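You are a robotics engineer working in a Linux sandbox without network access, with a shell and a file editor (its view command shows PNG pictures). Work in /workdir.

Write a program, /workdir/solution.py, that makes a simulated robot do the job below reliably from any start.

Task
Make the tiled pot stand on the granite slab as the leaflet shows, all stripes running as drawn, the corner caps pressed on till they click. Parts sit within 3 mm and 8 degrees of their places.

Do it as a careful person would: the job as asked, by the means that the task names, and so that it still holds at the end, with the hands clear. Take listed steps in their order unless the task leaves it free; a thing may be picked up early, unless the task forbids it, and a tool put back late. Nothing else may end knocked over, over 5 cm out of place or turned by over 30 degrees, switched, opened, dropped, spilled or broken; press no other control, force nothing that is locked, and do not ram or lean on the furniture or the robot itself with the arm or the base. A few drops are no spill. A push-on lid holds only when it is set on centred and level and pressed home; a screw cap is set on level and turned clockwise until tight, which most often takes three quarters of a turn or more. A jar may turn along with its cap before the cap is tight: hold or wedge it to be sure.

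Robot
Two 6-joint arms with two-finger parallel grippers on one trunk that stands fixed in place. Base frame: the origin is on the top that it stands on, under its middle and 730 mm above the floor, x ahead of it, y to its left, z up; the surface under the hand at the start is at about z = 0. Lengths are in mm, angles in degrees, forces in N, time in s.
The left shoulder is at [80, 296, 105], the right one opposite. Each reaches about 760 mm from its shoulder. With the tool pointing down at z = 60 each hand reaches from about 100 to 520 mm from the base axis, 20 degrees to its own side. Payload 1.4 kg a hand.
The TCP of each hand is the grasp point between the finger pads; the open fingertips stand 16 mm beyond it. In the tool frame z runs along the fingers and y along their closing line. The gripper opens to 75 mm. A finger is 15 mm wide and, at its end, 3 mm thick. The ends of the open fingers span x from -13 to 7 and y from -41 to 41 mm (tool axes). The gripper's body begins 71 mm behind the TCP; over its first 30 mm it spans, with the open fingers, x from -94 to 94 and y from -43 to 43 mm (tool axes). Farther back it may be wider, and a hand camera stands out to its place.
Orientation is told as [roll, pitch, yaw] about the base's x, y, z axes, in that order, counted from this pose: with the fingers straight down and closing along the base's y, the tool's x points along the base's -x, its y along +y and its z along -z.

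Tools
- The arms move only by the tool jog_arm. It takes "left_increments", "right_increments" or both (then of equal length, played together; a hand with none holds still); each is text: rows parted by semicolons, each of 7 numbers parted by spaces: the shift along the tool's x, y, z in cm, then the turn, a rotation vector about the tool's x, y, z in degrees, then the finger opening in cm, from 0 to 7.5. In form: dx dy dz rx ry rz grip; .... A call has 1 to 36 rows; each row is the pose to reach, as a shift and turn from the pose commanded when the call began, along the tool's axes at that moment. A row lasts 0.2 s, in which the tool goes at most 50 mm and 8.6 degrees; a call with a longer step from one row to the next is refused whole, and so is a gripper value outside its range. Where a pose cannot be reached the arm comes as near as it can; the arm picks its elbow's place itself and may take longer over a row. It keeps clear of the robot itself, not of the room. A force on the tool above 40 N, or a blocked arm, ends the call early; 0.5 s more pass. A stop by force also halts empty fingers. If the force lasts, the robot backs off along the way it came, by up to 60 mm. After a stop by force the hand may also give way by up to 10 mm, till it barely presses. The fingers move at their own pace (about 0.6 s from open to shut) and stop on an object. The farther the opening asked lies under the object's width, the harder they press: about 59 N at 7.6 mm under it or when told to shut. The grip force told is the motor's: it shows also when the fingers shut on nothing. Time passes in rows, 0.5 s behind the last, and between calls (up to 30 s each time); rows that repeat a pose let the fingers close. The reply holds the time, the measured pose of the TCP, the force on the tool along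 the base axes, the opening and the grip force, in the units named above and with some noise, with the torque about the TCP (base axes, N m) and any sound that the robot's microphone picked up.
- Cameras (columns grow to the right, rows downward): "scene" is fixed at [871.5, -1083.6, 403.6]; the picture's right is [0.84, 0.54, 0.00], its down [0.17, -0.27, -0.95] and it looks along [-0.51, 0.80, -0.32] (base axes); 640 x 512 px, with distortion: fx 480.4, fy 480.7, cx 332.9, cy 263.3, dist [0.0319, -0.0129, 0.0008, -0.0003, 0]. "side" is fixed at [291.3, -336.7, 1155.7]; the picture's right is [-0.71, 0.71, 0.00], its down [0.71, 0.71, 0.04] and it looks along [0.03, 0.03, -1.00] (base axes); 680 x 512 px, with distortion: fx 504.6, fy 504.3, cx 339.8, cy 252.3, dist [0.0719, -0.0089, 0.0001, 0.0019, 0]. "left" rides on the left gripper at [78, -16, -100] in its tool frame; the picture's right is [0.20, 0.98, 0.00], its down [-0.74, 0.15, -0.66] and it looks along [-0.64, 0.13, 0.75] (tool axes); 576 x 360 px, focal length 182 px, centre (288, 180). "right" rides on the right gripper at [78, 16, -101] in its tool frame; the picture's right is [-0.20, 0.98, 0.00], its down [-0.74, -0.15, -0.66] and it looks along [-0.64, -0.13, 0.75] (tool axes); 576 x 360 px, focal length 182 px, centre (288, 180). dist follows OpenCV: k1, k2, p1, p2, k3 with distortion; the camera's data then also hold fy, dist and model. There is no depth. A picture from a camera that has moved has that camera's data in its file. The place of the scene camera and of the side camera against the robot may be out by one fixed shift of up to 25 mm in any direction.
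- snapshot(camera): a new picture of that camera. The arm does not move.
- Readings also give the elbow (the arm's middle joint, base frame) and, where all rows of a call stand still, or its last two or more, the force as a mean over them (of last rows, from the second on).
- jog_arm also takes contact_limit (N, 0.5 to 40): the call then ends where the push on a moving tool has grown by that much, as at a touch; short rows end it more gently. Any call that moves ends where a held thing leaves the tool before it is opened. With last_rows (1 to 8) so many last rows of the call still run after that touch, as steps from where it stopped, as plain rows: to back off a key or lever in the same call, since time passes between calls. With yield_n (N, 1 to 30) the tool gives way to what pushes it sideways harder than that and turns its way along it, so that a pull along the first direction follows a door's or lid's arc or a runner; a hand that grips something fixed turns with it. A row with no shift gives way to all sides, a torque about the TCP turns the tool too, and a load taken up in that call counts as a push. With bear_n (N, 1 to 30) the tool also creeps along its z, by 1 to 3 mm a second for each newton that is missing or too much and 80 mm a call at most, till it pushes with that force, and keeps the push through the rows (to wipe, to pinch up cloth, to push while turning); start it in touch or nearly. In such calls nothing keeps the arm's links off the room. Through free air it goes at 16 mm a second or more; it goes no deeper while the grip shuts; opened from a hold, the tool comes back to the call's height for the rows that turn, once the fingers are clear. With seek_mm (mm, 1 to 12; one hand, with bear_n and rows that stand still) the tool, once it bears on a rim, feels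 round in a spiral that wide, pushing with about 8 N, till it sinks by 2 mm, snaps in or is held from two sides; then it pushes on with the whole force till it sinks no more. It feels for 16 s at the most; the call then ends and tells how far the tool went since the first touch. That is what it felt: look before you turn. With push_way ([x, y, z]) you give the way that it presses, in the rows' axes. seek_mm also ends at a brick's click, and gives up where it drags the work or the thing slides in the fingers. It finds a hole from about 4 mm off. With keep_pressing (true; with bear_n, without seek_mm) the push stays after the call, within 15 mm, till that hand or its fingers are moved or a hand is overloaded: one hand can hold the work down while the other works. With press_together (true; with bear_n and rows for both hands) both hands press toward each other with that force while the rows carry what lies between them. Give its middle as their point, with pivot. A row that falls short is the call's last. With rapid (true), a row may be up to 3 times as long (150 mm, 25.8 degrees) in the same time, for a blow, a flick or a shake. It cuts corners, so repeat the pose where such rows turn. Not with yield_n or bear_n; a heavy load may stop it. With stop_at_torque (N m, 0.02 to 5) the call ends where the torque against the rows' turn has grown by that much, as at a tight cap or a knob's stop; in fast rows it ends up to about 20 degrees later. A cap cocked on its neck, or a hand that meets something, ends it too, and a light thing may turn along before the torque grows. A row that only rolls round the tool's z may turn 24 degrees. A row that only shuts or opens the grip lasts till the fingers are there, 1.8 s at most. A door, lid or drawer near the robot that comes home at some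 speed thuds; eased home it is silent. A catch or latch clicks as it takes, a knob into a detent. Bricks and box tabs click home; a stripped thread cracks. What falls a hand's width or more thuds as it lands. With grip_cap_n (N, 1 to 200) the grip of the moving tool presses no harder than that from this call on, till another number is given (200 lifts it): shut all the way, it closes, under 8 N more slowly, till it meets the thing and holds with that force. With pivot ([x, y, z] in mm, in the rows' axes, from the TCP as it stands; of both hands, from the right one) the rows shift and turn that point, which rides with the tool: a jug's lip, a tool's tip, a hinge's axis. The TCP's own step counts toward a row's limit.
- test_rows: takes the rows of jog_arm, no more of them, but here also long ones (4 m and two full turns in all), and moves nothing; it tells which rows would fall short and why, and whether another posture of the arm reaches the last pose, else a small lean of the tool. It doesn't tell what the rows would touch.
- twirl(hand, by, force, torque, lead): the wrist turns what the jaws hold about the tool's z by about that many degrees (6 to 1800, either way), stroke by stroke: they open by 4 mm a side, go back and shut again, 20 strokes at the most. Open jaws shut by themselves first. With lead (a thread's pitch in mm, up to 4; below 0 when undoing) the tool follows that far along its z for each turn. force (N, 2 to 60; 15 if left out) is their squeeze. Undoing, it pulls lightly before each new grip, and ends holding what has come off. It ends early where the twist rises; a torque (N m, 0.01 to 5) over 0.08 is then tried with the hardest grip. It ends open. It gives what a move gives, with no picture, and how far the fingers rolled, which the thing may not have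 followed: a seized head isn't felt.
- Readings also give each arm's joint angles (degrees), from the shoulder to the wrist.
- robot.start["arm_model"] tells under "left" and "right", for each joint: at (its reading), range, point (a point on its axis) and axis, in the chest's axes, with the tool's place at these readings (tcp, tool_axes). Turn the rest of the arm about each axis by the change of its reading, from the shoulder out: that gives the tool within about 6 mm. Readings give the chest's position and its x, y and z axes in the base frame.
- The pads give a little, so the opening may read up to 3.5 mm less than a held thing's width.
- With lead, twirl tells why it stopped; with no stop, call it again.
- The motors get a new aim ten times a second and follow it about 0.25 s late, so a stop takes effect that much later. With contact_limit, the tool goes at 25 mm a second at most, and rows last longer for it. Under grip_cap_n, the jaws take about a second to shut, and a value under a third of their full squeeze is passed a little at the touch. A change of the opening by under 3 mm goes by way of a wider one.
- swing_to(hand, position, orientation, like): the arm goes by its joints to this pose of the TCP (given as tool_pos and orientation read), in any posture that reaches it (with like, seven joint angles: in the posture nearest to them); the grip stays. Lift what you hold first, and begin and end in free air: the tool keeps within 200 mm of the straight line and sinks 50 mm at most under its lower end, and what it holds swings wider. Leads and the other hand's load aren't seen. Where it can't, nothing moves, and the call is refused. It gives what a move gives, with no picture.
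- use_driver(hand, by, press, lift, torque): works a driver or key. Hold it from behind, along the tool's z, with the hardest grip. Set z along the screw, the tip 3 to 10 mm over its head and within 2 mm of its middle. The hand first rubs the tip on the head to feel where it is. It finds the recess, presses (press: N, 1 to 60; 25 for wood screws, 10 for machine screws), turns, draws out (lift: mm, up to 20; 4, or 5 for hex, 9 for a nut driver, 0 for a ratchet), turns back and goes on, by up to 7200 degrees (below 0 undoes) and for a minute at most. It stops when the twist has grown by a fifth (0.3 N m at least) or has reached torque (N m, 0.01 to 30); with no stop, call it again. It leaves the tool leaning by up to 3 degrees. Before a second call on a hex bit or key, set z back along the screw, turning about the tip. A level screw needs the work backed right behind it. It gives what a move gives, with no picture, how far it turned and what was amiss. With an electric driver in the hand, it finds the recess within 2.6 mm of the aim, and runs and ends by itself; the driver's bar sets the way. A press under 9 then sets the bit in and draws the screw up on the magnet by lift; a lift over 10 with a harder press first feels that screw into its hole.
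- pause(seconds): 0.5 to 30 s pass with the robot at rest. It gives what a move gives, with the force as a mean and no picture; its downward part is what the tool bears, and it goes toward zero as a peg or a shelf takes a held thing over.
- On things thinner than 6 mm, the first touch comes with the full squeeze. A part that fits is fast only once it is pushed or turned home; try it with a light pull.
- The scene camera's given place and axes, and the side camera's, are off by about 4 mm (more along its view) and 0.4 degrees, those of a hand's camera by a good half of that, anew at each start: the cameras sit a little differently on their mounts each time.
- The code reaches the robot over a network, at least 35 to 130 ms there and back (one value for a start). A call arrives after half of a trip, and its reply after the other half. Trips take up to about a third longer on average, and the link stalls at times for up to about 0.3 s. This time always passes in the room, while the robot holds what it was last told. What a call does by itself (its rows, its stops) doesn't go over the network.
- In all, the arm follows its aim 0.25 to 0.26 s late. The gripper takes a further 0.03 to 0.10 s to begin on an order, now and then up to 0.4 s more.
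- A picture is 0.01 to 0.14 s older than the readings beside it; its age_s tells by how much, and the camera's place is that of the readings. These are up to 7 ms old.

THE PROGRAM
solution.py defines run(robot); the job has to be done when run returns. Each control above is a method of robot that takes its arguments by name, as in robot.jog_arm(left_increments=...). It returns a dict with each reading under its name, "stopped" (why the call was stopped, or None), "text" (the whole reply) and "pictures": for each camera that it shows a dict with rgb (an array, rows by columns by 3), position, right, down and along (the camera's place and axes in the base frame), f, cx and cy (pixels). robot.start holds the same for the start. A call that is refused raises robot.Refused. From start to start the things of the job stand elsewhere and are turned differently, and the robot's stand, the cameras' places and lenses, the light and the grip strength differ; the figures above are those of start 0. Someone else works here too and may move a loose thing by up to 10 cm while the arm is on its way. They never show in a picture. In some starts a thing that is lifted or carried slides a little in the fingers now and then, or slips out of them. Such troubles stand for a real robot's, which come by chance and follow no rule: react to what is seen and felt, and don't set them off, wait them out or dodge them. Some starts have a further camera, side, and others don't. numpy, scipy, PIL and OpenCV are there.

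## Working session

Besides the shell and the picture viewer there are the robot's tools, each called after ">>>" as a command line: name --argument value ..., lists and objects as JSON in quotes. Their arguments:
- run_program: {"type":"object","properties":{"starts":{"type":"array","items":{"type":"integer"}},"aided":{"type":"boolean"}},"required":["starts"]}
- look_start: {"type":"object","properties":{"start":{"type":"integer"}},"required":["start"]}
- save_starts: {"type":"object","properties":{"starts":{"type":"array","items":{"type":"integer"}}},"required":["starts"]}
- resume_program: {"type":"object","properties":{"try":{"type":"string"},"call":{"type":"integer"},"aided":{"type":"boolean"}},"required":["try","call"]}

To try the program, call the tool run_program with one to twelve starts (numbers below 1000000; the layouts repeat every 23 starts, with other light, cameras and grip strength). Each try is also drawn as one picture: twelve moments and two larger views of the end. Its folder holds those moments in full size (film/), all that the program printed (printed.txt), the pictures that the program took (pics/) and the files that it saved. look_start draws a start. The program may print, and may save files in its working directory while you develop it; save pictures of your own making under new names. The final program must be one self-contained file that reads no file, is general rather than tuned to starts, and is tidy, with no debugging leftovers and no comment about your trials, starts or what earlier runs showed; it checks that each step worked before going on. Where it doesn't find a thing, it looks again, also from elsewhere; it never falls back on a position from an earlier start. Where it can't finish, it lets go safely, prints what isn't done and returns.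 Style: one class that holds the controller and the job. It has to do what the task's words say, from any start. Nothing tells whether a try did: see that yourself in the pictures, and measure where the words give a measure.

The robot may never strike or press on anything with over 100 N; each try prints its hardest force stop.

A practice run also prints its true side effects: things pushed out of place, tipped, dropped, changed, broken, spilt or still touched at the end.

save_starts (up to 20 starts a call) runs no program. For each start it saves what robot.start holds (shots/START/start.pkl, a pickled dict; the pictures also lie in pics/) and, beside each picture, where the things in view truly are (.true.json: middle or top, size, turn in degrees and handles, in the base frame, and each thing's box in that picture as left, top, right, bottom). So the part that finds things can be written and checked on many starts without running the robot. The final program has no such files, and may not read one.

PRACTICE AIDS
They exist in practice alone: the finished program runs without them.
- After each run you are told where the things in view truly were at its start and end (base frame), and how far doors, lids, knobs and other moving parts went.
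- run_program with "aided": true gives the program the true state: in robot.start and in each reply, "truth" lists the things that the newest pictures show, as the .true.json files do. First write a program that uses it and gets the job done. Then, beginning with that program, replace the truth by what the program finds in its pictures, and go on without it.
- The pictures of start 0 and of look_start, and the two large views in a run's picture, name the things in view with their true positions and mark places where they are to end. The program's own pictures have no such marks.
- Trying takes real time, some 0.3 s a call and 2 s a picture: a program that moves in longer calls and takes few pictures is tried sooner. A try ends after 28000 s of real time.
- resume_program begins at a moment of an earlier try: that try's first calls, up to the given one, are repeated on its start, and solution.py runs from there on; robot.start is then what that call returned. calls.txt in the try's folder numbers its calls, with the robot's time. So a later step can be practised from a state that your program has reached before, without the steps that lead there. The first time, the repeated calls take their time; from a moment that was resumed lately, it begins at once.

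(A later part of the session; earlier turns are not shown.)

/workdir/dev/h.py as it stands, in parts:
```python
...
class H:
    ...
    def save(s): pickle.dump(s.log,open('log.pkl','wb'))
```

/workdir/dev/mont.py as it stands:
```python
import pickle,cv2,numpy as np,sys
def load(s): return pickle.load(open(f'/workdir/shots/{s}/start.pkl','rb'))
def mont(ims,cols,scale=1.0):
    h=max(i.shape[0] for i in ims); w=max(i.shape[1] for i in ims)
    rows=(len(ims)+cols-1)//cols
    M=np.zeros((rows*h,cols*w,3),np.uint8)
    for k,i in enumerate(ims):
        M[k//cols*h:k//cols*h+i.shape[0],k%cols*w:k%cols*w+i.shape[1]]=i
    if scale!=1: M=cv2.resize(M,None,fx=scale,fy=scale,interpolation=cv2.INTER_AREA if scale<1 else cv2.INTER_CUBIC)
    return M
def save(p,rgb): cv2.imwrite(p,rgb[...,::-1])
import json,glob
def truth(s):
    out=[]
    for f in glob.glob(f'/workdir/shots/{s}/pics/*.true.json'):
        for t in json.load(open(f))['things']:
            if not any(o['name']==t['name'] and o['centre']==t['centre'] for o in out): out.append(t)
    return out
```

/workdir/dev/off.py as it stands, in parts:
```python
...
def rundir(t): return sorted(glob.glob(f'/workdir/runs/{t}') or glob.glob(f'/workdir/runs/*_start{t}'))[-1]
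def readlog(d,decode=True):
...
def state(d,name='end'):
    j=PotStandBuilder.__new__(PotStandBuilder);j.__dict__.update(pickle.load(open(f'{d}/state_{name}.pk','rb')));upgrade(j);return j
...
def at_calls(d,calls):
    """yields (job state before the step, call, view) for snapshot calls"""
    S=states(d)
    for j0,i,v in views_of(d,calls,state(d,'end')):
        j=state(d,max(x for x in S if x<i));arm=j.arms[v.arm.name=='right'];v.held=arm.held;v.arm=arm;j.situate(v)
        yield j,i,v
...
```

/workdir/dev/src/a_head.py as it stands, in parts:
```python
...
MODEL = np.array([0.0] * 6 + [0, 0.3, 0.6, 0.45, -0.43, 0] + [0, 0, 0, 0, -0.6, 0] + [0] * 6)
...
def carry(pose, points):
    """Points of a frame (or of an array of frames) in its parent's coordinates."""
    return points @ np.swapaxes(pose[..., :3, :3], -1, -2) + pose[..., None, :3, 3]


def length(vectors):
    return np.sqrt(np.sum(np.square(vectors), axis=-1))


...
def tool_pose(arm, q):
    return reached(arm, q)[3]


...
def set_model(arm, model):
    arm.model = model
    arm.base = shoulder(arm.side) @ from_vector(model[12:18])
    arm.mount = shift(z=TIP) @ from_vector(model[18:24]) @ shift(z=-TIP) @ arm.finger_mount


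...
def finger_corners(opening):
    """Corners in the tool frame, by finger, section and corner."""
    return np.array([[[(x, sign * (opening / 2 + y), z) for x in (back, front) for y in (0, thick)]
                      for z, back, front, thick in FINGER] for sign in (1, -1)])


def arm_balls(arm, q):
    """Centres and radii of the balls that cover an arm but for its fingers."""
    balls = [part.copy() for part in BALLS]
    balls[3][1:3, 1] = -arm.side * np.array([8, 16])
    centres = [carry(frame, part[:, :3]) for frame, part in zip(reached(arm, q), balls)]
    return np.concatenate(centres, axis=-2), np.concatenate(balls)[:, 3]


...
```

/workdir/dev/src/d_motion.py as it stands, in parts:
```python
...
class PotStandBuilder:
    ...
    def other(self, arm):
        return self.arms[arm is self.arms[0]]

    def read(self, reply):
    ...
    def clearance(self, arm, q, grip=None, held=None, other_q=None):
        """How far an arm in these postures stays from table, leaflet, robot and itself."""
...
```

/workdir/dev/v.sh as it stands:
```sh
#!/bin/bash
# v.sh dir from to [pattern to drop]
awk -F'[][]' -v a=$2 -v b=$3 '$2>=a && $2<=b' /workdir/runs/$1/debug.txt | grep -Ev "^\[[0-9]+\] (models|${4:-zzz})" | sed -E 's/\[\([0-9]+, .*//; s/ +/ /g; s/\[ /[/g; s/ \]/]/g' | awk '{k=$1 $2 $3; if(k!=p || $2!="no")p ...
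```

```bash
cd /workdir/dev; grep -n 'tilt 4[06]\|tilt 3[139]' ../runs/011_*/debug.txt | sed -E 's/.*011_//; s/ +/ /g' | awk '{k=$2 $3 $4 $5 $6; if(k!=p)print; p=k}' | head -70
```

```text
start1/debug.txt:102:[108] choose cap left [ 221.57 -249.28] tilt 31.00 6.73
start13/debug.txt:188:[176] choose strip right [ 420.88 -242.81] tilt 31.00 -93.47
start13/debug.txt:266:[255] choose centre right [314.85 173.4 ] tilt 31.00 5.64
start13/debug.txt:363:[329] choose grey right [147.63 190.96] tilt 31.00 8.85
start13/debug.txt:642:[532] choose grey right [ 281.74 -147.06] tilt 31.00 -93.77
start16/debug.txt:164:[164] choose strip right [ 485.11 -404.63] tilt 40.00 63.91
start16/debug.txt:193:[185] choose strip right [ 593.33 -532.91] tilt 31.00 6.59
start16/debug.txt:204:[193] choose strip right [ 594.7 -530.33] tilt 31.00 6.97
start21/debug.txt:187:[167] choose strip right [ 434.61 -279.35] tilt 31.00 6.02
start21/debug.txt:311:[283] choose grey left [142.83 344.46] tilt 40.00 61.31
start21/debug.txt:319:[295] choose grey left [154.48 329.4 ] tilt 40.00 82.81
start21/debug.txt:330:[304] choose grey left [151.53 329.21] tilt 40.00 106.54
start21/debug.txt:341:[313] choose grey left [151.71 329.04] tilt 40.00 131.44
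start21/debug.txt:352:[322] choose grey left [151.71 329.17] tilt 40.00 156.43
start21/debug.txt:363:[331] choose grey left [151.66 329.07] tilt 40.00 181.40
start21/debug.txt:374:[340] choose grey left [151.62 329.47] tilt 40.00 206.43
start21/debug.txt:385:[349] choose grey left [151.81 329.19] tilt 40.00 231.47
start21/debug.txt:396:[358] choose grey left [151.72 329.15] tilt 40.00 256.46
start21/debug.txt:407:[367] choose grey left [151.59 329.11] tilt 40.00 281.44
start21/debug.txt:418:[376] choose grey left [151.63 329. ] tilt 40.00 306.44
start3/debug.txt:77:[90] choose cap right [ 604.52 -463.11] tilt 31.00 6.42
start3/debug.txt:152:[157] choose strip right [ 696.09 -368.54] tilt 46.00 -39.33
start3/debug.txt:199:[196] choose strip right [ 630.77 -336.14] tilt 31.00 7.35
start3/debug.txt:242:[221] choose strip right [ 690.88 -367.49] tilt 46.00 59.71
start6/debug.txt:89:[97] choose cap right [ 646.32 -202.81] tilt 31.00 8.27
start6/debug.txt:272:[252] choose strip right [ 607.79 -472.83] tilt 31.00 7.79
start6/debug.txt:354:[306] choose strip left [480.35 -94.39] tilt 31.00 -88.62
start6/debug.txt:483:[405] choose grey right [255.98 220.17] tilt 31.00 6.21
start6/debug.txt:486:[408] choose grey left [254.58 221.01] tilt 31.00 14.13
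start8/debug.txt:106:[108] choose cap left [ 387.47 -166.38] tilt 31.00 6.86
start8/debug.txt:222:[199] choose strip left [ 315.1 -171.28] tilt 31.00 7.74
start8/debug.txt:273:[233] choose centre left [556.45 88.2 ] tilt 31.00 5.94
start8/debug.txt:456:[368] choose cream left [665.72 410.09] tilt 39.00 56.41
start8/debug.txt:575:[466] choose grey left [398.88 170.3 ] tilt 31.00 -92.84
start8/debug.txt:577:[468] choose grey left [393.06 173.5 ] tilt 31.00 -93.27
start9/debug.txt:101:[104] choose cap left [ 129. -293.19] tilt 40.00 61.01
```

```bash
cd /workdir/dev; ./v.sh 011_start21 280 400 'slab \[|opened|held|JUDGE' | head -90
```

```text
[281] search grey left 0.33 14
[283] search grey left 0.41 14
[283] choose grey left [142.83 344.46] tilt 40.00 61.31
[285] part grey [-0.02 1.13 0.8 0.04 0. -0.25] z 0.73 0.92 0.97
[286] stopped left None ["left hand out of reach, approached as far as the arm can:row 12 (row 12: the arm would meet the robot's body; short by 4.0 mm and 0.0 degrees)"]
[286] drag grey right [141.7 344.57] [102.77 -135.42 0.] 53.00
[291] part grey [-1.19 0.34 -1.35 0.06 0.16 0.21] z -0.62 0.99 0.96
[292] descend [0.1 -0. -1.34 -3.08 0.04 -0.11] [0.11 0.71 0.58 0.83 0.5 0.29] [-1. -0.3 1.1]
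[293] pressed [-4.2 12.6 1.2] [-25.88 -83.82 -104.] [76.46 -112.46 -4.36] [102.77 -135.42 0.]
[295] part grey [-0. 0. 0.62 -0.01 -0.16 0.] z 0.00 0.00 0.06
[295] choose grey left [154.48 329.4] tilt 40.00 82.81
[298] part grey [-0.3 3.05 0.1 -0.14 0.1 -0.11] z 0.78 0.94 0.96
[299] descend [0.16 0.3 0.42 1.07 -0.24 0.09] [0.21 0.8 0.12 0.32 0.81 0.36] [0.4 0. 3.9]
[300] part grey [-0.23 -0.13 -0.69 0.04 0.07 0.08] z 0.09 0.91 0.93
[300] pick miss [0.31 2.01 4.73] [0.4 0. 3.9]
[301] descend [-0.16 0.21 0.59 1.23 -0.43 -0.3] [0.21 0.8 0.12 0.32 0.81 0.36] [-0.1 0.6 4.1]
[302] part grey [0.06 -0.13 0.16 -0.05 0.02 -0.02] z 0.25 0.94 0.94
[302] pick miss [0.31 1.28 4.35] [-0.1 0.6 4.1]
[303] descend [-0.24 0.16 0.43 1.29 -0.4 -0.4] [0.21 0.8 0.12 0.32 0.81 0.36] [0.3 -1.1 5.8]
[304] part grey [-0.01 0.13 -0.12 0.01 0.01 -0.02] z 0.13 0.96 0.94
[304] pick miss [-0.18 2.15 4.93] [0.3 -1.1 5.8]
[304] choose grey left [151.53 329.21] tilt 40.00 106.54
[307] part grey [-0.03 0.09 1.12 -0. -0.12 0.27] z 1.25 0.94 0.97
[308] descend [-0.02 0.1 0.5 0.89 -0.3 -0.19] [0.21 0.8 0.12 0.32 0.81 0.36] [0. 0.5 4.3]
[309] part grey [0.12 -0.36 -0.78 -0.06 0.1 -0.24] z 0.48 0.94 0.94
[309] pick miss [0.24 1.17 3.85] [0. 0.5 4.3]
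[310] descend [0.22 0.33 0.46 1.12 -0.26 -0.01] [0.21 0.8 0.12 0.32 0.81 0.36] [0.5 -0.6 3.8]
[311] part grey [-0.17 0.06 0.03 -0.01 -0.04 0.] z 0.51 0.95 0.95
[311] pick miss [0.59 1.47 4.22] [0.5 -0.6 3.8]
[312] descend [-0.06 0.28 0.37 1.02 -0.17 -0.21] [0.21 0.8 0.12 0.32 0.81 0.36] [-0.2 -0.6 5.]
[313] part grey [-0.07 0.01 -0.13 -0. -0. -0.01] z 0.38 0.96 0.95
[313] pick miss [-0.33 1.66 3.78] [-0.2 -0.6 5.]
[313] choose grey left [151.71 329.04] tilt 40.00 131.44
[316] part grey [-0.01 0.1 0.69 0.1 -0.04 0.22] z 1.07 0.94 0.96
[317] descend [0.05 0.01 0.51 0.88 -0.31 -0.08] [0.21 0.8 0.12 0.32 0.81 0.36] [0.1 -0.3 4.8]
[318] part grey [-0.15 -0.04 -0.55 -0.08 0.08 -0.19] z 0.51 0.95 0.95
[318] pick miss [0.26 1.15 3.77] [0.1 -0.3 4.8]
[319] descend [0.09 0.25 0.48 0.97 -0.16 -0.02] [0.21 0.8 0.12 0.32 0.81 0.36] [0.6 0.2 3.6]
[320] part grey [0.1 -0.12 -0.34 0.01 -0.05 -0.04] z 0.18 0.92 0.94
[320] pick miss [-0.16 1.22 3.78] [0.6 0.2 3.6]
[321] descend [-0.07 0.19 0.6 1.23 -0.2 -0.16] [0.21 0.8 0.12 0.32 0.81 0.36] [-0.2 -0.1 4.3]
[322] part grey [0.18 0.07 0.29 -0.02 -0. 0.] z 0.47 0.92 0.94
[322] pick miss [-0.39 1.05 3.8] [-0.2 -0.1 4.3]
[322] choose grey left [151.71 329.17] tilt 40.00 156.43
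[325] part grey [0.33 0.61 0.54 0.09 -0.05 0.3] z 1.01 0.94 0.97
[326] descend [-0.02 0.15 0.5 1.1 -0.19 0.15] [0.21 0.8 0.12 0.32 0.81 0.36] [0.7 0.5 4.1]
[327] part grey [-0.36 -0.53 -0.56 -0.07 0.09 -0.25] z 0.45 0.95 0.95
[327] pick miss [0.25 1.91 4.27] [0.7 0.5 4.1]
[328] descend [0.28 0.31 0.44 0.87 -0.1 0.07] [0.21 0.8 0.12 0.32 0.81 0.36] [1.1 -0.9 3.6]
[329] part grey [-0.03 -0.08 0.18 -0.01 -0.02 -0.04] z 0.62 0.93 0.94
[329] pick miss [0.02 1.27 3.48] [1.1 -0.9 3.6]
[330] descend [-0.13 0.28 0.29 0.81 -0.3 -0.04] [0.21 0.8 0.12 0.32 0.81 0.36] [0.4 -0.5 4.]
[331] part grey [-0.03 0.04 -0.04 -0.01 -0.02 0.05] z 0.58 0.96 0.95
[331] pick miss [-0.24 1.6 3.42] [0.4 -0.5 4.]
[331] choose grey left [151.66 329.07] tilt 40.00 181.40
[334] part grey [0.2 0.39 0.5 0.09 -0.02 0.2] z 1.09 0.94 0.95
[335] descend [0.11 0.26 0.34 0.84 -0.15 0.21] [0.21 0.8 0.12 0.32 0.81 0.36] [0.7 -1.2 3.8]
[336] part grey [-0.13 -0.5 -0.42 -0.09 -0.01 -0.23] z 0.67 0.97 0.96
[336] pick miss [0.08 1.65 3.77] [0.7 -1.2 3.8]
[337] descend [-0.06 0.04 0.46 0.86 -0.38 -0.26] [0.21 0.8 0.12 0.32 0.81 0.36] [0.5 0.2 3.6]
[338] part grey [-0.06 0.18 -0.13 0.05 0.04 0.03] z 0.53 0.91 0.93
[338] pick miss [0.29 0.9 3.21] [0.5 0.2 3.6]
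[339] descend [0.07 -0.05 0.6 1.03 -0.4 0.07] [0.21 0.8 0.12 0.32 0.81 0.36] [0.2 -0.1 5.1]
[340] part grey [0.38 0.03 -0.01 -0.04 0.06 0.08] z 0.52 0.96 0.95
[340] pick miss [0.59 0.86 3.57] [0.2 -0.1 5.1]
[340] choose grey left [151.62 329.47] tilt 40.00 206.43
[343] part grey [-0.82 0.06 0.76 0.07 -0.11 -0.03] z 1.28 0.96 0.97
[344] descend [0.07 0.08 0.36 0.8 -0.14 0.21] [0.21 0.8 0.12 0.32 0.81 0.36] [1.3 -0.9 3.4]
[345] part grey [0.4 -0.14 -0.9 -0.06 0.07 -0.11] z 0.38 0.92 0.94
[345] pick miss [-0.53 1.55 3.98] [1.3 -0.9 3.4]
[346] descend [0.06 0.16 0.47 0.86 -0.12 -0.15] [0.25 0.85 0.34 0.8 0.72 0.48] [0.7 0.2 4.4]
[347] part grey [0.18 0.04 0.14 0.01 -0.06 0.04] z 0.52 0.90 0.93
[347] pick miss [-0.33 0.82 2.96] [0.7 0.2 4.4]
[348] descend [0.16 0.28 0.33 0.83 -0.1 -0.08] [0.25 0.85 0.34 0.8 0.72 0.48] [0.5 -0.9 5.5]
[349] part grey [-0.02 -0.19 -0.27 -0.04 0.02 -0.] z 0.25 0.97 0.95
[349] pick miss [-0.28 1.72 3.33] [0.5 -0.9 5.5]
[349] choose grey left [151.81 329.19] tilt 40.00 231.47
[352] part grey [-0.35 0.26 0.97 0.1 -0.04 0.03] z 1.22 0.94 0.97
[353] descend [-0.03 0.1 0.33 0.83 -0.02 -0.43] [0.25 0.85 0.34 0.8 0.72 0.48] [0.5 0.7 4.]
[354] part grey [0.06 -0.29 -1.11 -0.1 0.05 -0.05] z 0.11 0.95 0.95
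[354] pick miss [-1.27 1.59 3.5] [0.5 0.7 4.]
[355] descend [-0.1 0.33 0.18 0.79 -0.35 -0.47] [0.25 0.85 0.34 0.8 0.72 0.48] [0.7 -0.6 5.9]
[356] part grey [0.31 0.05 0.1 0. -0.01 -0.02] z 0.21 0.95 0.94
[356] pick miss [-0.56 1.92 2.95] [0.7 -0.6 5.9]
[357] descend [-0.15 0.54 0.13 0.62 -0.14 -0.04] [0.25 0.85 0.34 0.8 0.72 0.48] [1.2 0.1 4.]
[358] part grey [-0.08 0.07 0.12 0.02 0.01 -0.03] z 0.33 0.93 0.94
[358] pick miss [-0.54 1.3 2.54] [1.2 0.1 4.]
[358] choose grey left [151.72 329.15] tilt 40.00 256.46
[361] part grey [-0.29 0.4 1.22 0.06 -0.05 0.18] z 1.55 0.94 0.97
[362] descend [-0.08 0.05 0.26 0.51 -0.15 -0.24] [0.25 0.85 0.34 0.8 0.72 0.48] [1.1 -0.3 3.6]
```

```bash
cd /workdir/dev; ./v.sh 011_start16 164 186 'slab \[|opened|held|JUDGE' | head -30; cat > t46.py <<'E'
from off import *
import off; off.debug=lambda *a:0
d=rundir('011_start21');j=state(d,304)
print([(p.kind,p.pose[:2,3].round()) for p in j.parts], j.slab[:2,3])
for jj,i,v in at_calls(d,[304]):
    print(v.tool.round(2)); c,r=arm_balls(v.arm,v.q); print(np.c_[c,r,c[:,2]-r].round())
    save('a.png',cv2.resize(v.image,None,fx=1.5,fy=1.5))
E
python3 t46.py; ls ../runs/011_start21 | head -30; ls ../runs/011_start21/film
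```

```text
[164] choose strip right [485.11 -404.63] tilt 40.00 63.91
[166] part strip [-1.36 -3.37 -1.74 0.35 0.04 -1.96] z -0.99 0.26 0.00
[166] choose strip right [513.78 -398.] tilt 0.00 4.15
[168] part strip [2.24 1.53 -0.06 0.47 0.14 0.31] z -0.18 1.00 1.00
[169] descend [-0. 0.26 -0.09 -0.26 -0.06 -0.23] [0.32 0.59 0.75 1.05 0.61 0.52] [0.1 -0.5 -0.7]
[170] part strip [0.31 -1.03 0.12 -0.32 -0.13 0.05] z -0.07 0.95 0.98
[170] pick miss [-0.91 0.11 1.75] [0.1 -0.5 -0.7]
[171] descend [-0.01 0.19 -0.39 -0.32 -0.04 0.3] [0.31 0.74 0.7 0.89 0.57 0.38] [-0.4 0.1 -0.1]
[172] part strip [0.09 -0.18 0.05 0.24 -0.01 -0.07] z -0.01 0.99 0.93
[172] pick miss [-0.99 0.76 -0.47] [-0.4 0.1 -0.1]
[173] closed 16.90
[176] MISS strip 0 [4.28 1.93 27.17 0.03 -1.76 -0.89] [1.3 0.2 0.8]
[177] descend [-0.03 -0.42 0.09 -0.09 -0.02 -0.08] [0.31 0.86 0.47 0.7 0.54 0.57] [0.1 0. 0.2]
[178] MISS strip 1 [1.58 0.04 11.22 -0.08 -0.9 -0.14] [0.1 0. 0.2]
[179] descend [0.04 0.68 1.01 1.78 -0.1 -0.23] [0.29 0.6 0.52 0.65 0.53 0.52] [1.7 0.8 13.1]
[180] MISS strip 2 [2.51 -0.36 11.24 0.13 0.88 0.21] [1.7 0.8 13.1]
[181] descend [-0.11 -0.06 0.88 0.99 -0.05 -0.28] [0.29 0.6 0.52 0.65 0.53 0.52] [1.1 0.8 8.6]
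[182] MISS strip 3 [-0.07 -0. 0.58 -0.09 -0.72 -0.82] [1.1 0.8 8.6]
[185] choose strip right [593.33 -532.91] tilt 31.00 6.59
[('cream', array([368., 210.])), ('cap', array([445., 140.])), ('cap', array([437., -57.])), ('strip', array([341., 146.])), ('cap', array([234., 145.])), ('cream', array([222., 382.])), ('cream', array([239., 500.])), ('cap', array([  12., -989.])), ('cap', array([ -52., -991.])), ('cap', array([ -21., -990.])), ('cap', array([-128., -992.])), ('cap', array([ -93., -991.])), ('cream', array([563., 320.])), ('grey', array([152., 329.]))] [327.58  49.85]
[[ -0.75   0.11  -0.65 155.17]
 [  0.08   0.99   0.07 328.57]
 [  0.65   0.01  -0.76  24.44]
 [  0.     0.     0.     1.  ]]
[[ 87. 301. 102.  48.  54.]
 [106. 302. 165.  48. 117.]
 [125. 303. 228.  48. 180.]
 [144. 303. 291.  48. 243.]
 [164. 304. 354.  48. 306.]
 [202. 307. 349.  45. 304.]
 [249. 309. 331.  40. 291.]
 [273. 311. 293.  40. 253.]
 [296. 312. 255.  40. 215.]
 [320. 314. 216.  40. 176.]
 [344. 315. 178.  44. 134.]
 [296. 313. 122.  42.  80.]
 [269. 316.  90.  38.  52.]
 [204. 315. 137.  22. 115.]
 [162. 311. 157.  24. 133.]
 [215. 288.  80.  26.  54.]
 [219. 321.  80.  26.  54.]
 [222. 355.  80.  26.  54.]
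 [259. 283.  42.  26.  16.]
 [262. 317.  42.  26.  16.]
 [266. 351.  43.  26.  17.]]
calls.txt
debug.txt
film
film.png
log.pk
pics
printed.txt
solution.py
state_101.pk
state_102.pk
state_108.pk
state_116.pk
state_117.pk
state_127.pk
state_135.pk
state_136.pk
state_143.pk
state_151.pk
state_152.pk
state_158.pk
state_166.pk
state_167.pk
state_175.pk
state_183.pk
state_184.pk
state_187.pk
state_188.pk
state_194.pk
state_202.pk
state_203.pk
00_0s.png
01_26s.png
02_74s.png
03_106s.png
04_160s.png
05_207s.png
06_296s.png
07_373s.png
08_463s.png
09_582s.png
10_816s.png
11_909s.png
```

View /workdir/dev/a.png

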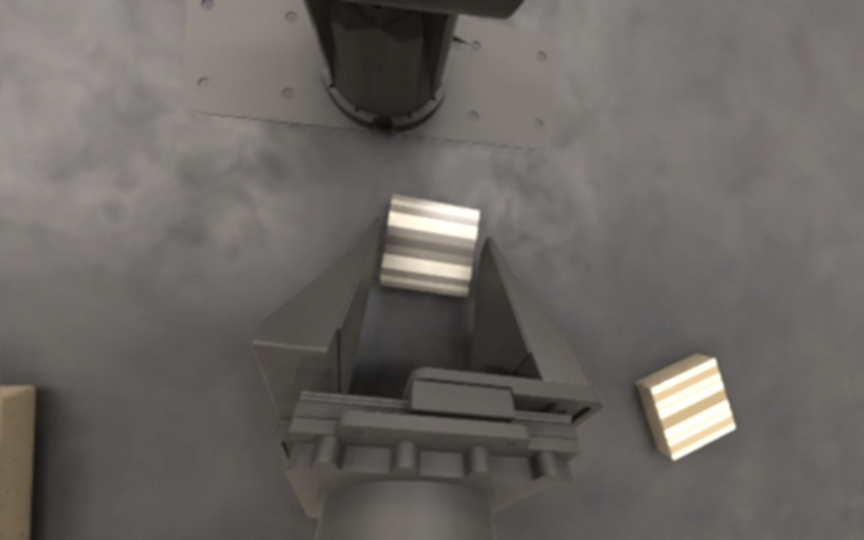

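View /workdir/runs/011_start21/film/10_816s.png

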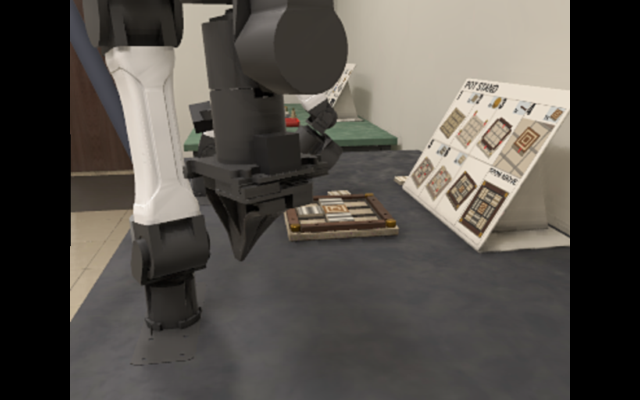

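```bash
cd /workdir/dev; grep -n 'would meet\|refused' ../runs/0{09,11}_*/debug.txt | sed -E 's/.*runs\///; s/ +/ /g; s/hand out of reach, approached as far as the arm can//' | cut -c1-230 | head -50; cat x_guard.py
```

```text
009_start17/debug.txt:600:[484] stopped left None ["left :row 4 (row 4: the arm would meet the robot's body; short by 6.0 mm and 0.0 degrees)"]
009_start17/debug.txt:602:[486] stopped left None ["left :row 2 (row 2: the arm would meet the robot's body; short by 3.0 mm and 4.0 degrees)"]
009_start17/debug.txt:605:[488] stopped left None ["left :row 2 (row 2: the arm would meet the robot's body; short by 5.0 mm and 5.0 degrees)"]
009_start17/debug.txt:608:[489] refused swing_to it found no way there; nothing moved
009_start17/debug.txt:609:[490] stopped left None ["left :row 2 (row 2: the arm would meet the robot's body; short by 6.0 mm and 7.0 degrees)"]
009_start17/debug.txt:612:[491] refused swing_to it found no way there; nothing moved
009_start17/debug.txt:665:[534] stopped left None ["left :row 2 (row 2: the arm would meet the robot's body; short by 10.0 mm and 1.0 degrees)"]
009_start17/debug.txt:667:[536] stopped left None ["left :row 15 (row 15: the arm would meet the robot's body; short by 7.0 mm and 7.0 degrees)"]
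009_start17/debug.txt:670:[538] stopped left None ["left :row 5 (row 5: the arm would meet the robot's body; short by 4.0 mm and 5.0 degrees)"]
009_start17/debug.txt:673:[540] stopped left None ["left :row 4 (row 4: the arm would meet the robot's body; short by 8.0 mm and 7.0 degrees)"]
009_start17/debug.txt:677:[545] stopped right None ["right :row 10 (row 10: the arm would meet the robot's body; short by 3.0 mm and 0.0 degrees)"]
009_start17/debug.txt:786:[628] stopped left None ["left :row 10 (row 10: the arm would meet the robot's body; short by 5.0 mm and 0.0 degrees)"]
009_start17/debug.txt:1512:[1131] stopped left None ["left :row 5 (row 5: the arm would meet the robot's body; short by 6.0 mm and 1.0 degrees)"]
011_start1/debug.txt:103:[109] stopped left None ['left :row 19 (row 19: the arm would meet the other arm; short by 4.0 mm and 1.0 degrees)']
011_start1/debug.txt:106:[111] stopped left None ['left :row 5 (row 5: the arm would meet the other arm; short by 12.0 mm and 8.0 degrees)']
011_start1/debug.txt:109:[113] stopped left None ['left :row 10 (row 10: the arm would meet the other arm; short by 6.0 mm and 0.0 degrees)']
011_start1/debug.txt:112:[114] refused swing_to it found no way there; nothing moved
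011_start1/debug.txt:113:[115] stopped left None ['left :row 5 (row 5: the arm would meet the other arm; short by 2.0 mm and 3.0 degrees)']
011_start1/debug.txt:116:[117] stopped left None ['left :row 1 (row 1: the arm would meet the other arm; short by 4.0 mm and 1.0 degrees)']
011_start1/debug.txt:119:[119] stopped left None ['left :row 2 (row 2: the arm would meet the other arm; short by 5.0 mm and 2.0 degrees)']
011_start1/debug.txt:122:[121] stopped left None ['left :row 2 (row 2: the arm would meet the other arm; short by 5.0 mm and 3.0 degrees)']
011_start1/debug.txt:125:[123] stopped left None ['left :row 3 (row 3: the arm would meet the other arm; short by 3.0 mm and 4.0 degrees)']
011_start21/debug.txt:313:[286] stopped left None ["left :row 12 (row 12: the arm would meet the robot's body; short by 4.0 mm and 0.0 degrees)"]
011_start6/debug.txt:485:[408] stopped right None ['right :row 2 (row 2: the arm would meet the other arm; short by 4.0 mm and 0.0 degrees)']
011_start8/debug.txt:192:[173] stopped left None ['left :row 5 (row 5: the arm would meet the other arm; short by 16.0 mm and 1.0 degrees)']
011_start8/debug.txt:218:[195] stopped left None ['left :row 2 (row 2: the arm would meet the other arm; short by 4.0 mm and 0.0 degrees)']
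011_start8/debug.txt:221:[199] stopped left None ['left :row 7 (row 7: the arm would meet the other arm; short by 4.0 mm and 0.0 degrees)']
011_start9/debug.txt:102:[106] stopped left None ["left :row 31 (row 31: the arm would meet the robot's body; short by 12.0 mm and 1.0 degrees)"]
011_start9/debug.txt:105:[108] stopped left None ['left :row 2 (row 2: the arm would meet the other arm; short by 6.0 mm and 1.0 degrees)']
011_start9/debug.txt:108:[110] stopped left None ['left :row 2 (row 2: the arm would meet the other arm; short by 8.0 mm and 1.0 degrees)']
011_start9/debug.txt:111:[112] stopped left None ['left :row 2 (row 2: the arm would meet the other arm; short by 9.0 mm and 1.0 degrees)']
011_start9/debug.txt:114:[114] stopped left None ['left :row 2 (row 2: the arm would meet the other arm; short by 8.0 mm and 1.0 degrees)']
011_start9/debug.txt:117:[116] stopped left None ['left :row 2 (row 2: the arm would meet the other arm; short by 10.0 mm and 1.0 degrees)']
011_start9/debug.txt:120:[118] stopped left None ['left :row 2 (row 2: the arm would meet the other arm; short by 9.0 mm and 1.0 degrees)']
011_start9/debug.txt:123:[120] stopped left None ['left :row 2 (row 2: the arm would meet the other arm; short by 9.0 mm and 1.0 degrees)']
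011_start9/debug.txt:126:[122] stopped left None ['left :row 2 (row 2: the arm would meet the other arm; short by 9.0 mm and 1.0 degrees)']
011_start9/debug.txt:129:[124] stopped left None ['left :row 2 (row 2: the arm would meet the other arm; short by 10.0 mm and 1.0 degrees)']
011_start9/debug.txt:132:[126] stopped left None ['left :row 2 (row 2: the arm would meet the other arm; short by 5.0 mm and 1.0 degrees)']
011_start9/debug.txt:135:[128] stopped left None ['left :row 2 (row 2: the arm would meet the other arm; short by 5.0 mm and 1.0 degrees)']
011_start9/debug.txt:138:[130] stopped left None ['left :row 2 (row 2: the arm would meet the other arm; short by 4.0 mm and 1.0 degrees)']
def main(job):
    arm, oth = job.arms
    job.fold(oth); job.follow(oth, between([oth.command, np.r_[-30, FOLDED[1:]]])); job.fold(arm); job.settle(arm)
    start = np.array([0, 10, 100, 70, 90, 0.])
    job.follow(arm, between([arm.command, start])); job.settle(arm)
    rng = np.random.default_rng(1); out = []
    poses = grasps('cap')[0]
    while len(out) < 330:
        r, a = rng.uniform(60, 150), rng.uniform(-1.4, 1.9)
        g = poses[rng.integers(len(poses))]
        if lean(g) < 180 - 32: continue
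        tool = flat(60 + r * np.cos(a), 300 + r * np.sin(a), 0, rng.choice([0, 0, 30])) @ g
        q = joints_for(arm, tool)
        if joint_room(q) < 2: continue
        c, rad = arm_balls(arm, q); up, h = len(BALLS[0]), -len(BALLS[3])
        fold = (length(c[h:, None] - c[None, :up]) - rad[h:, None] - rad[:up]).min()
        if not -30 < fold < 30: continue
        pol = to_polar(q); mid = pol.copy(); mid[1] += 90
        path = from_polar(np.vstack([np.linspace(to_polar(arm.command), mid, 7)[1:], np.linspace(mid, pol, 31)[1:]]))
        if joint_room(path).min() < 0: continue
        steps = to_vector(inverse(links(1, arm.command)[3]) @ links(1, path)[3])
        rows = np.c_[steps[:, :3] / 10, steps[:, 3:], np.full(36, 3.8)]
        text = ";".join(" ".join(f"{v:.4f}" for v in row) for row in rows)
        try: rep = job.robot.test_rows(left_increments=text)['text']
        except job.robot.Refused as e: rep = 'REFUSED ' + str(e)
        out.append((path, rep))
        if len(out) < 4: print(rep[:500])
        _pk.dump(out, open('guard.pk', 'wb'))
```

```bash
cd /workdir/dev; cat > t47.py <<'E'
from off import *
import off; off.debug=lambda *a:0
names=['up']*5+['fore']*5+['wrist']*2+['hub','br','cam']+['body']*6
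for t,calls in [('011_start1',[109,111,113,115,117]),('011_start6',[408]),('011_start8',[173,195,199]),('011_start9',[106,108,110,126])]:
    d=rundir(t);L=readlog(d,False);j=state(d,'end')
    for a in j.arms: set_model(a,MODEL*0); a.held=None
    for c in calls:
        j.read(L[c][2]);k=L[c][1];arm=j.arms['right_increments' in k];o=j.other(arm)
        A,ra=arm_balls(arm,arm.q);B,rb=arm_balls(o,o.q)
        ta=carry(tool_pose(arm,arm.q),finger_corners(arm.opening).reshape(-1,3));tb=carry(tool_pose(o,o.q),finger_corners(o.opening).reshape(-1,3))
        A=np.vstack([A,ta]);ra=np.r_[ra,np.zeros(len(ta))];B=np.vstack([B,tb]);rb=np.r_[rb,np.zeros(len(tb))];N=names+['fing']*40
        g=length(A[:,None]-B)-ra[:,None]-rb;i,m=np.unravel_index(g.argmin(),g.shape)
        print(t,c,arm.name,arm.q.round(),o.q.round(),round(g.min()),N[i],i,N[m],m,A[i].round(),B[m].round(),round(float(j.clearance(arm,arm.q))))
E
python3 t47.py; ./v.sh 011_start8 165 200 'descend|slab \[|held|opened|closed|part '; ./v.sh 011_start6 400 412 'descend|slab \[|held|opened|closed'
```

```text
011_start1 109 left [70. 51. 45. 53. 96. 14.] [ -0.  -9. 104.  87.  93.  -0.] -7 body 18 fing 28 [ 240. -256.  189.] [ 228. -264.  176.] 9
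011_start1 111 left [70. 51. 44. 53. 93.  0.] [ -0.  -9. 104.  90.  93.  -1.] -7 body 18 fing 28 [ 231. -255.  189.] [ 218. -265.  179.] 11
011_start1 113 left [ 77.  41.  62.  45. 105.  25.] [ -0.  -9. 104.  85.  91.  -1.] 7 body 19 fing 32 [ 212. -226.  192.] [ 234. -244.  210.] 28
011_start1 115 left [75. 47. 52. 50. 95.  4.] [ -0.  -9. 104.  85.  92.  -1.] -2 body 20 fing 32 [ 243. -233.  189.] [ 236. -245.  209.] 16
011_start1 117 left [75. 47. 52. 51. 95.  4.] [ -0.  -9. 104.  85.  92.  -1.] -2 body 20 fing 32 [ 244. -232.  189.] [ 236. -245.  209.] 17
011_start6 408 right [ 71.  49.  51.  50. 103.  18.] [  0.  -9. 105.  84.  92.   0.] 6 body 20 fing 44 [241. 252. 179.] [241. 284. 174.] 17
011_start8 173 left [74. 45. 58. 64. 89. 10.] [ -0. -10. 105.  84.  90.   0.] 46 body 19 fing 24 [ 203. -198.  147.] [ 239. -260.  147.] 57
011_start8 195 left [63. 56. 36. 68. 99. 27.] [  0. -10. 105.  84.  90.   0.] 27 body 18 fing 30 [ 319. -214.  173.] [ 292. -241.  209.] 39
011_start8 199 left [64. 46. 60. 54. 99. 28.] [ -0. -10. 105.  84.  90.   0.] 43 body 18 fing 26 [ 296. -199.  146.] [ 271. -256.  175.] 57
011_start9 106 left [ 69.  63.  36.  63.  54. 113.] [-60. -10. 105.  83.  90.  -0.] 23 fing 24 up 0 [ 120. -280.   70.] [  70. -317.  105.] 21
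011_start9 108 left [ 70.  63.  36.  63.  54. 113.] [-60.  -9. 105.  83.  90.  -0.] 21 fing 24 up 0 [ 117. -282.   69.] [  70. -317.  105.] 18
011_start9 110 left [ 70.  63.  36.  63.  54. 113.] [-60. -10. 105.  84.  90.  -0.] 20 fing 24 up 0 [ 117. -282.   70.] [  70. -317.  105.] 17
011_start9 126 left [ 70.  63.  37.  62.  54. 113.] [-60. -10. 105.  84.  90.  -0.] 20 cam 14 up 1 [ 148. -292.  206.] [  65. -308.  170.] 15
[165] MISS strip 1 [-0.04 -0.08 10.69 0.39 -0.2 -0.01] [-0.1 0.6 -0.4]
[167] MISS strip 2 [-0.45 0.1 3.64 0.05 -0.05 0.07] [-0.2 0.7 7.9]
[170] JUDGE strip [-0.22 -0.42 0.41 -0.02 0.1 0.2] 0.86 0.79 True
[170] choose strip left [177.72 -158.06] tilt 12.00 4.35
[173] stopped left None ['left hand out of reach, approached as far as the arm can:row 5 (row 5: the arm would meet the other arm; short by 16.0 mm and 1.0 degrees)']
[173] choose strip left [179.93 -160.96] tilt 22.00 4.79
[179] pick miss [-0.63 -0.15 1.8] [0. 0.1 0.9]
[181] pick miss [-0.28 -0.63 1.19] [-0.2 0.1 0.3]
[185] MISS strip 0 [5.47 6.77 27.1 0.15 -0.72 -1.46] [1. 0.4 -0.1]
[187] MISS strip 1 [-1.5 -0.2 11.4 -0.02 -0.01 0.16] [-0.4 0.7 0.]
[189] MISS strip 2 [0.67 -0.05 1.43 -0.18 -0.32 -0.09] [0.4 -0.8 3.7]
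[192] JUDGE strip [-0.08 -0.98 -0.03 -0.03 -0.14 -0.15] 0.80 0.62 True
[192] choose strip left [313.18 -170.94] tilt 22.00 6.14
[195] stopped left None ['left hand out of reach, approached as far as the arm can:row 2 (row 2: the arm would meet the other arm; short by 4.0 mm and 0.0 degrees)']
[195] choose strip left [314.41 -171.18] tilt 22.00 6.77
[199] stopped left None ['left hand out of reach, approached as far as the arm can:row 7 (row 7: the arm would meet the other arm; short by 4.0 mm and 0.0 degrees)']
[199] choose strip left [315.1 -171.28] tilt 31.00 7.74
[400] MISS grey 1 [0.7 1.09 11.74 0.28 -0.5 -0.41] [1. -0.2 0.6]
[402] MISS grey 2 [0.09 -0.55 3.15 0.09 -0.24 -0.22] [0.8 0.4 7.5]
[405] JUDGE grey [-0.02 -0.2 -0.64 -0.15 -0.21 -0.09] 0.99 0.96 True
[405] choose grey right [255.98 220.17] tilt 31.00 6.21
[407] part grey [1.6 0.29 1.77 -0.04 -0.07 -0.04] z 0.70 0.95 0.96
[408] stopped right None ['right hand out of reach, approached as far as the arm can:row 2 (row 2: the arm would meet the other arm; short by 4.0 mm and 0.0 degrees)']
[408] choose grey left [254.58 221.01] tilt 31.00 14.13
[412] part grey [-3.58 1.14 -0.47 0.02 0.14 -0.23] z 0.23 0.99 0.98
```

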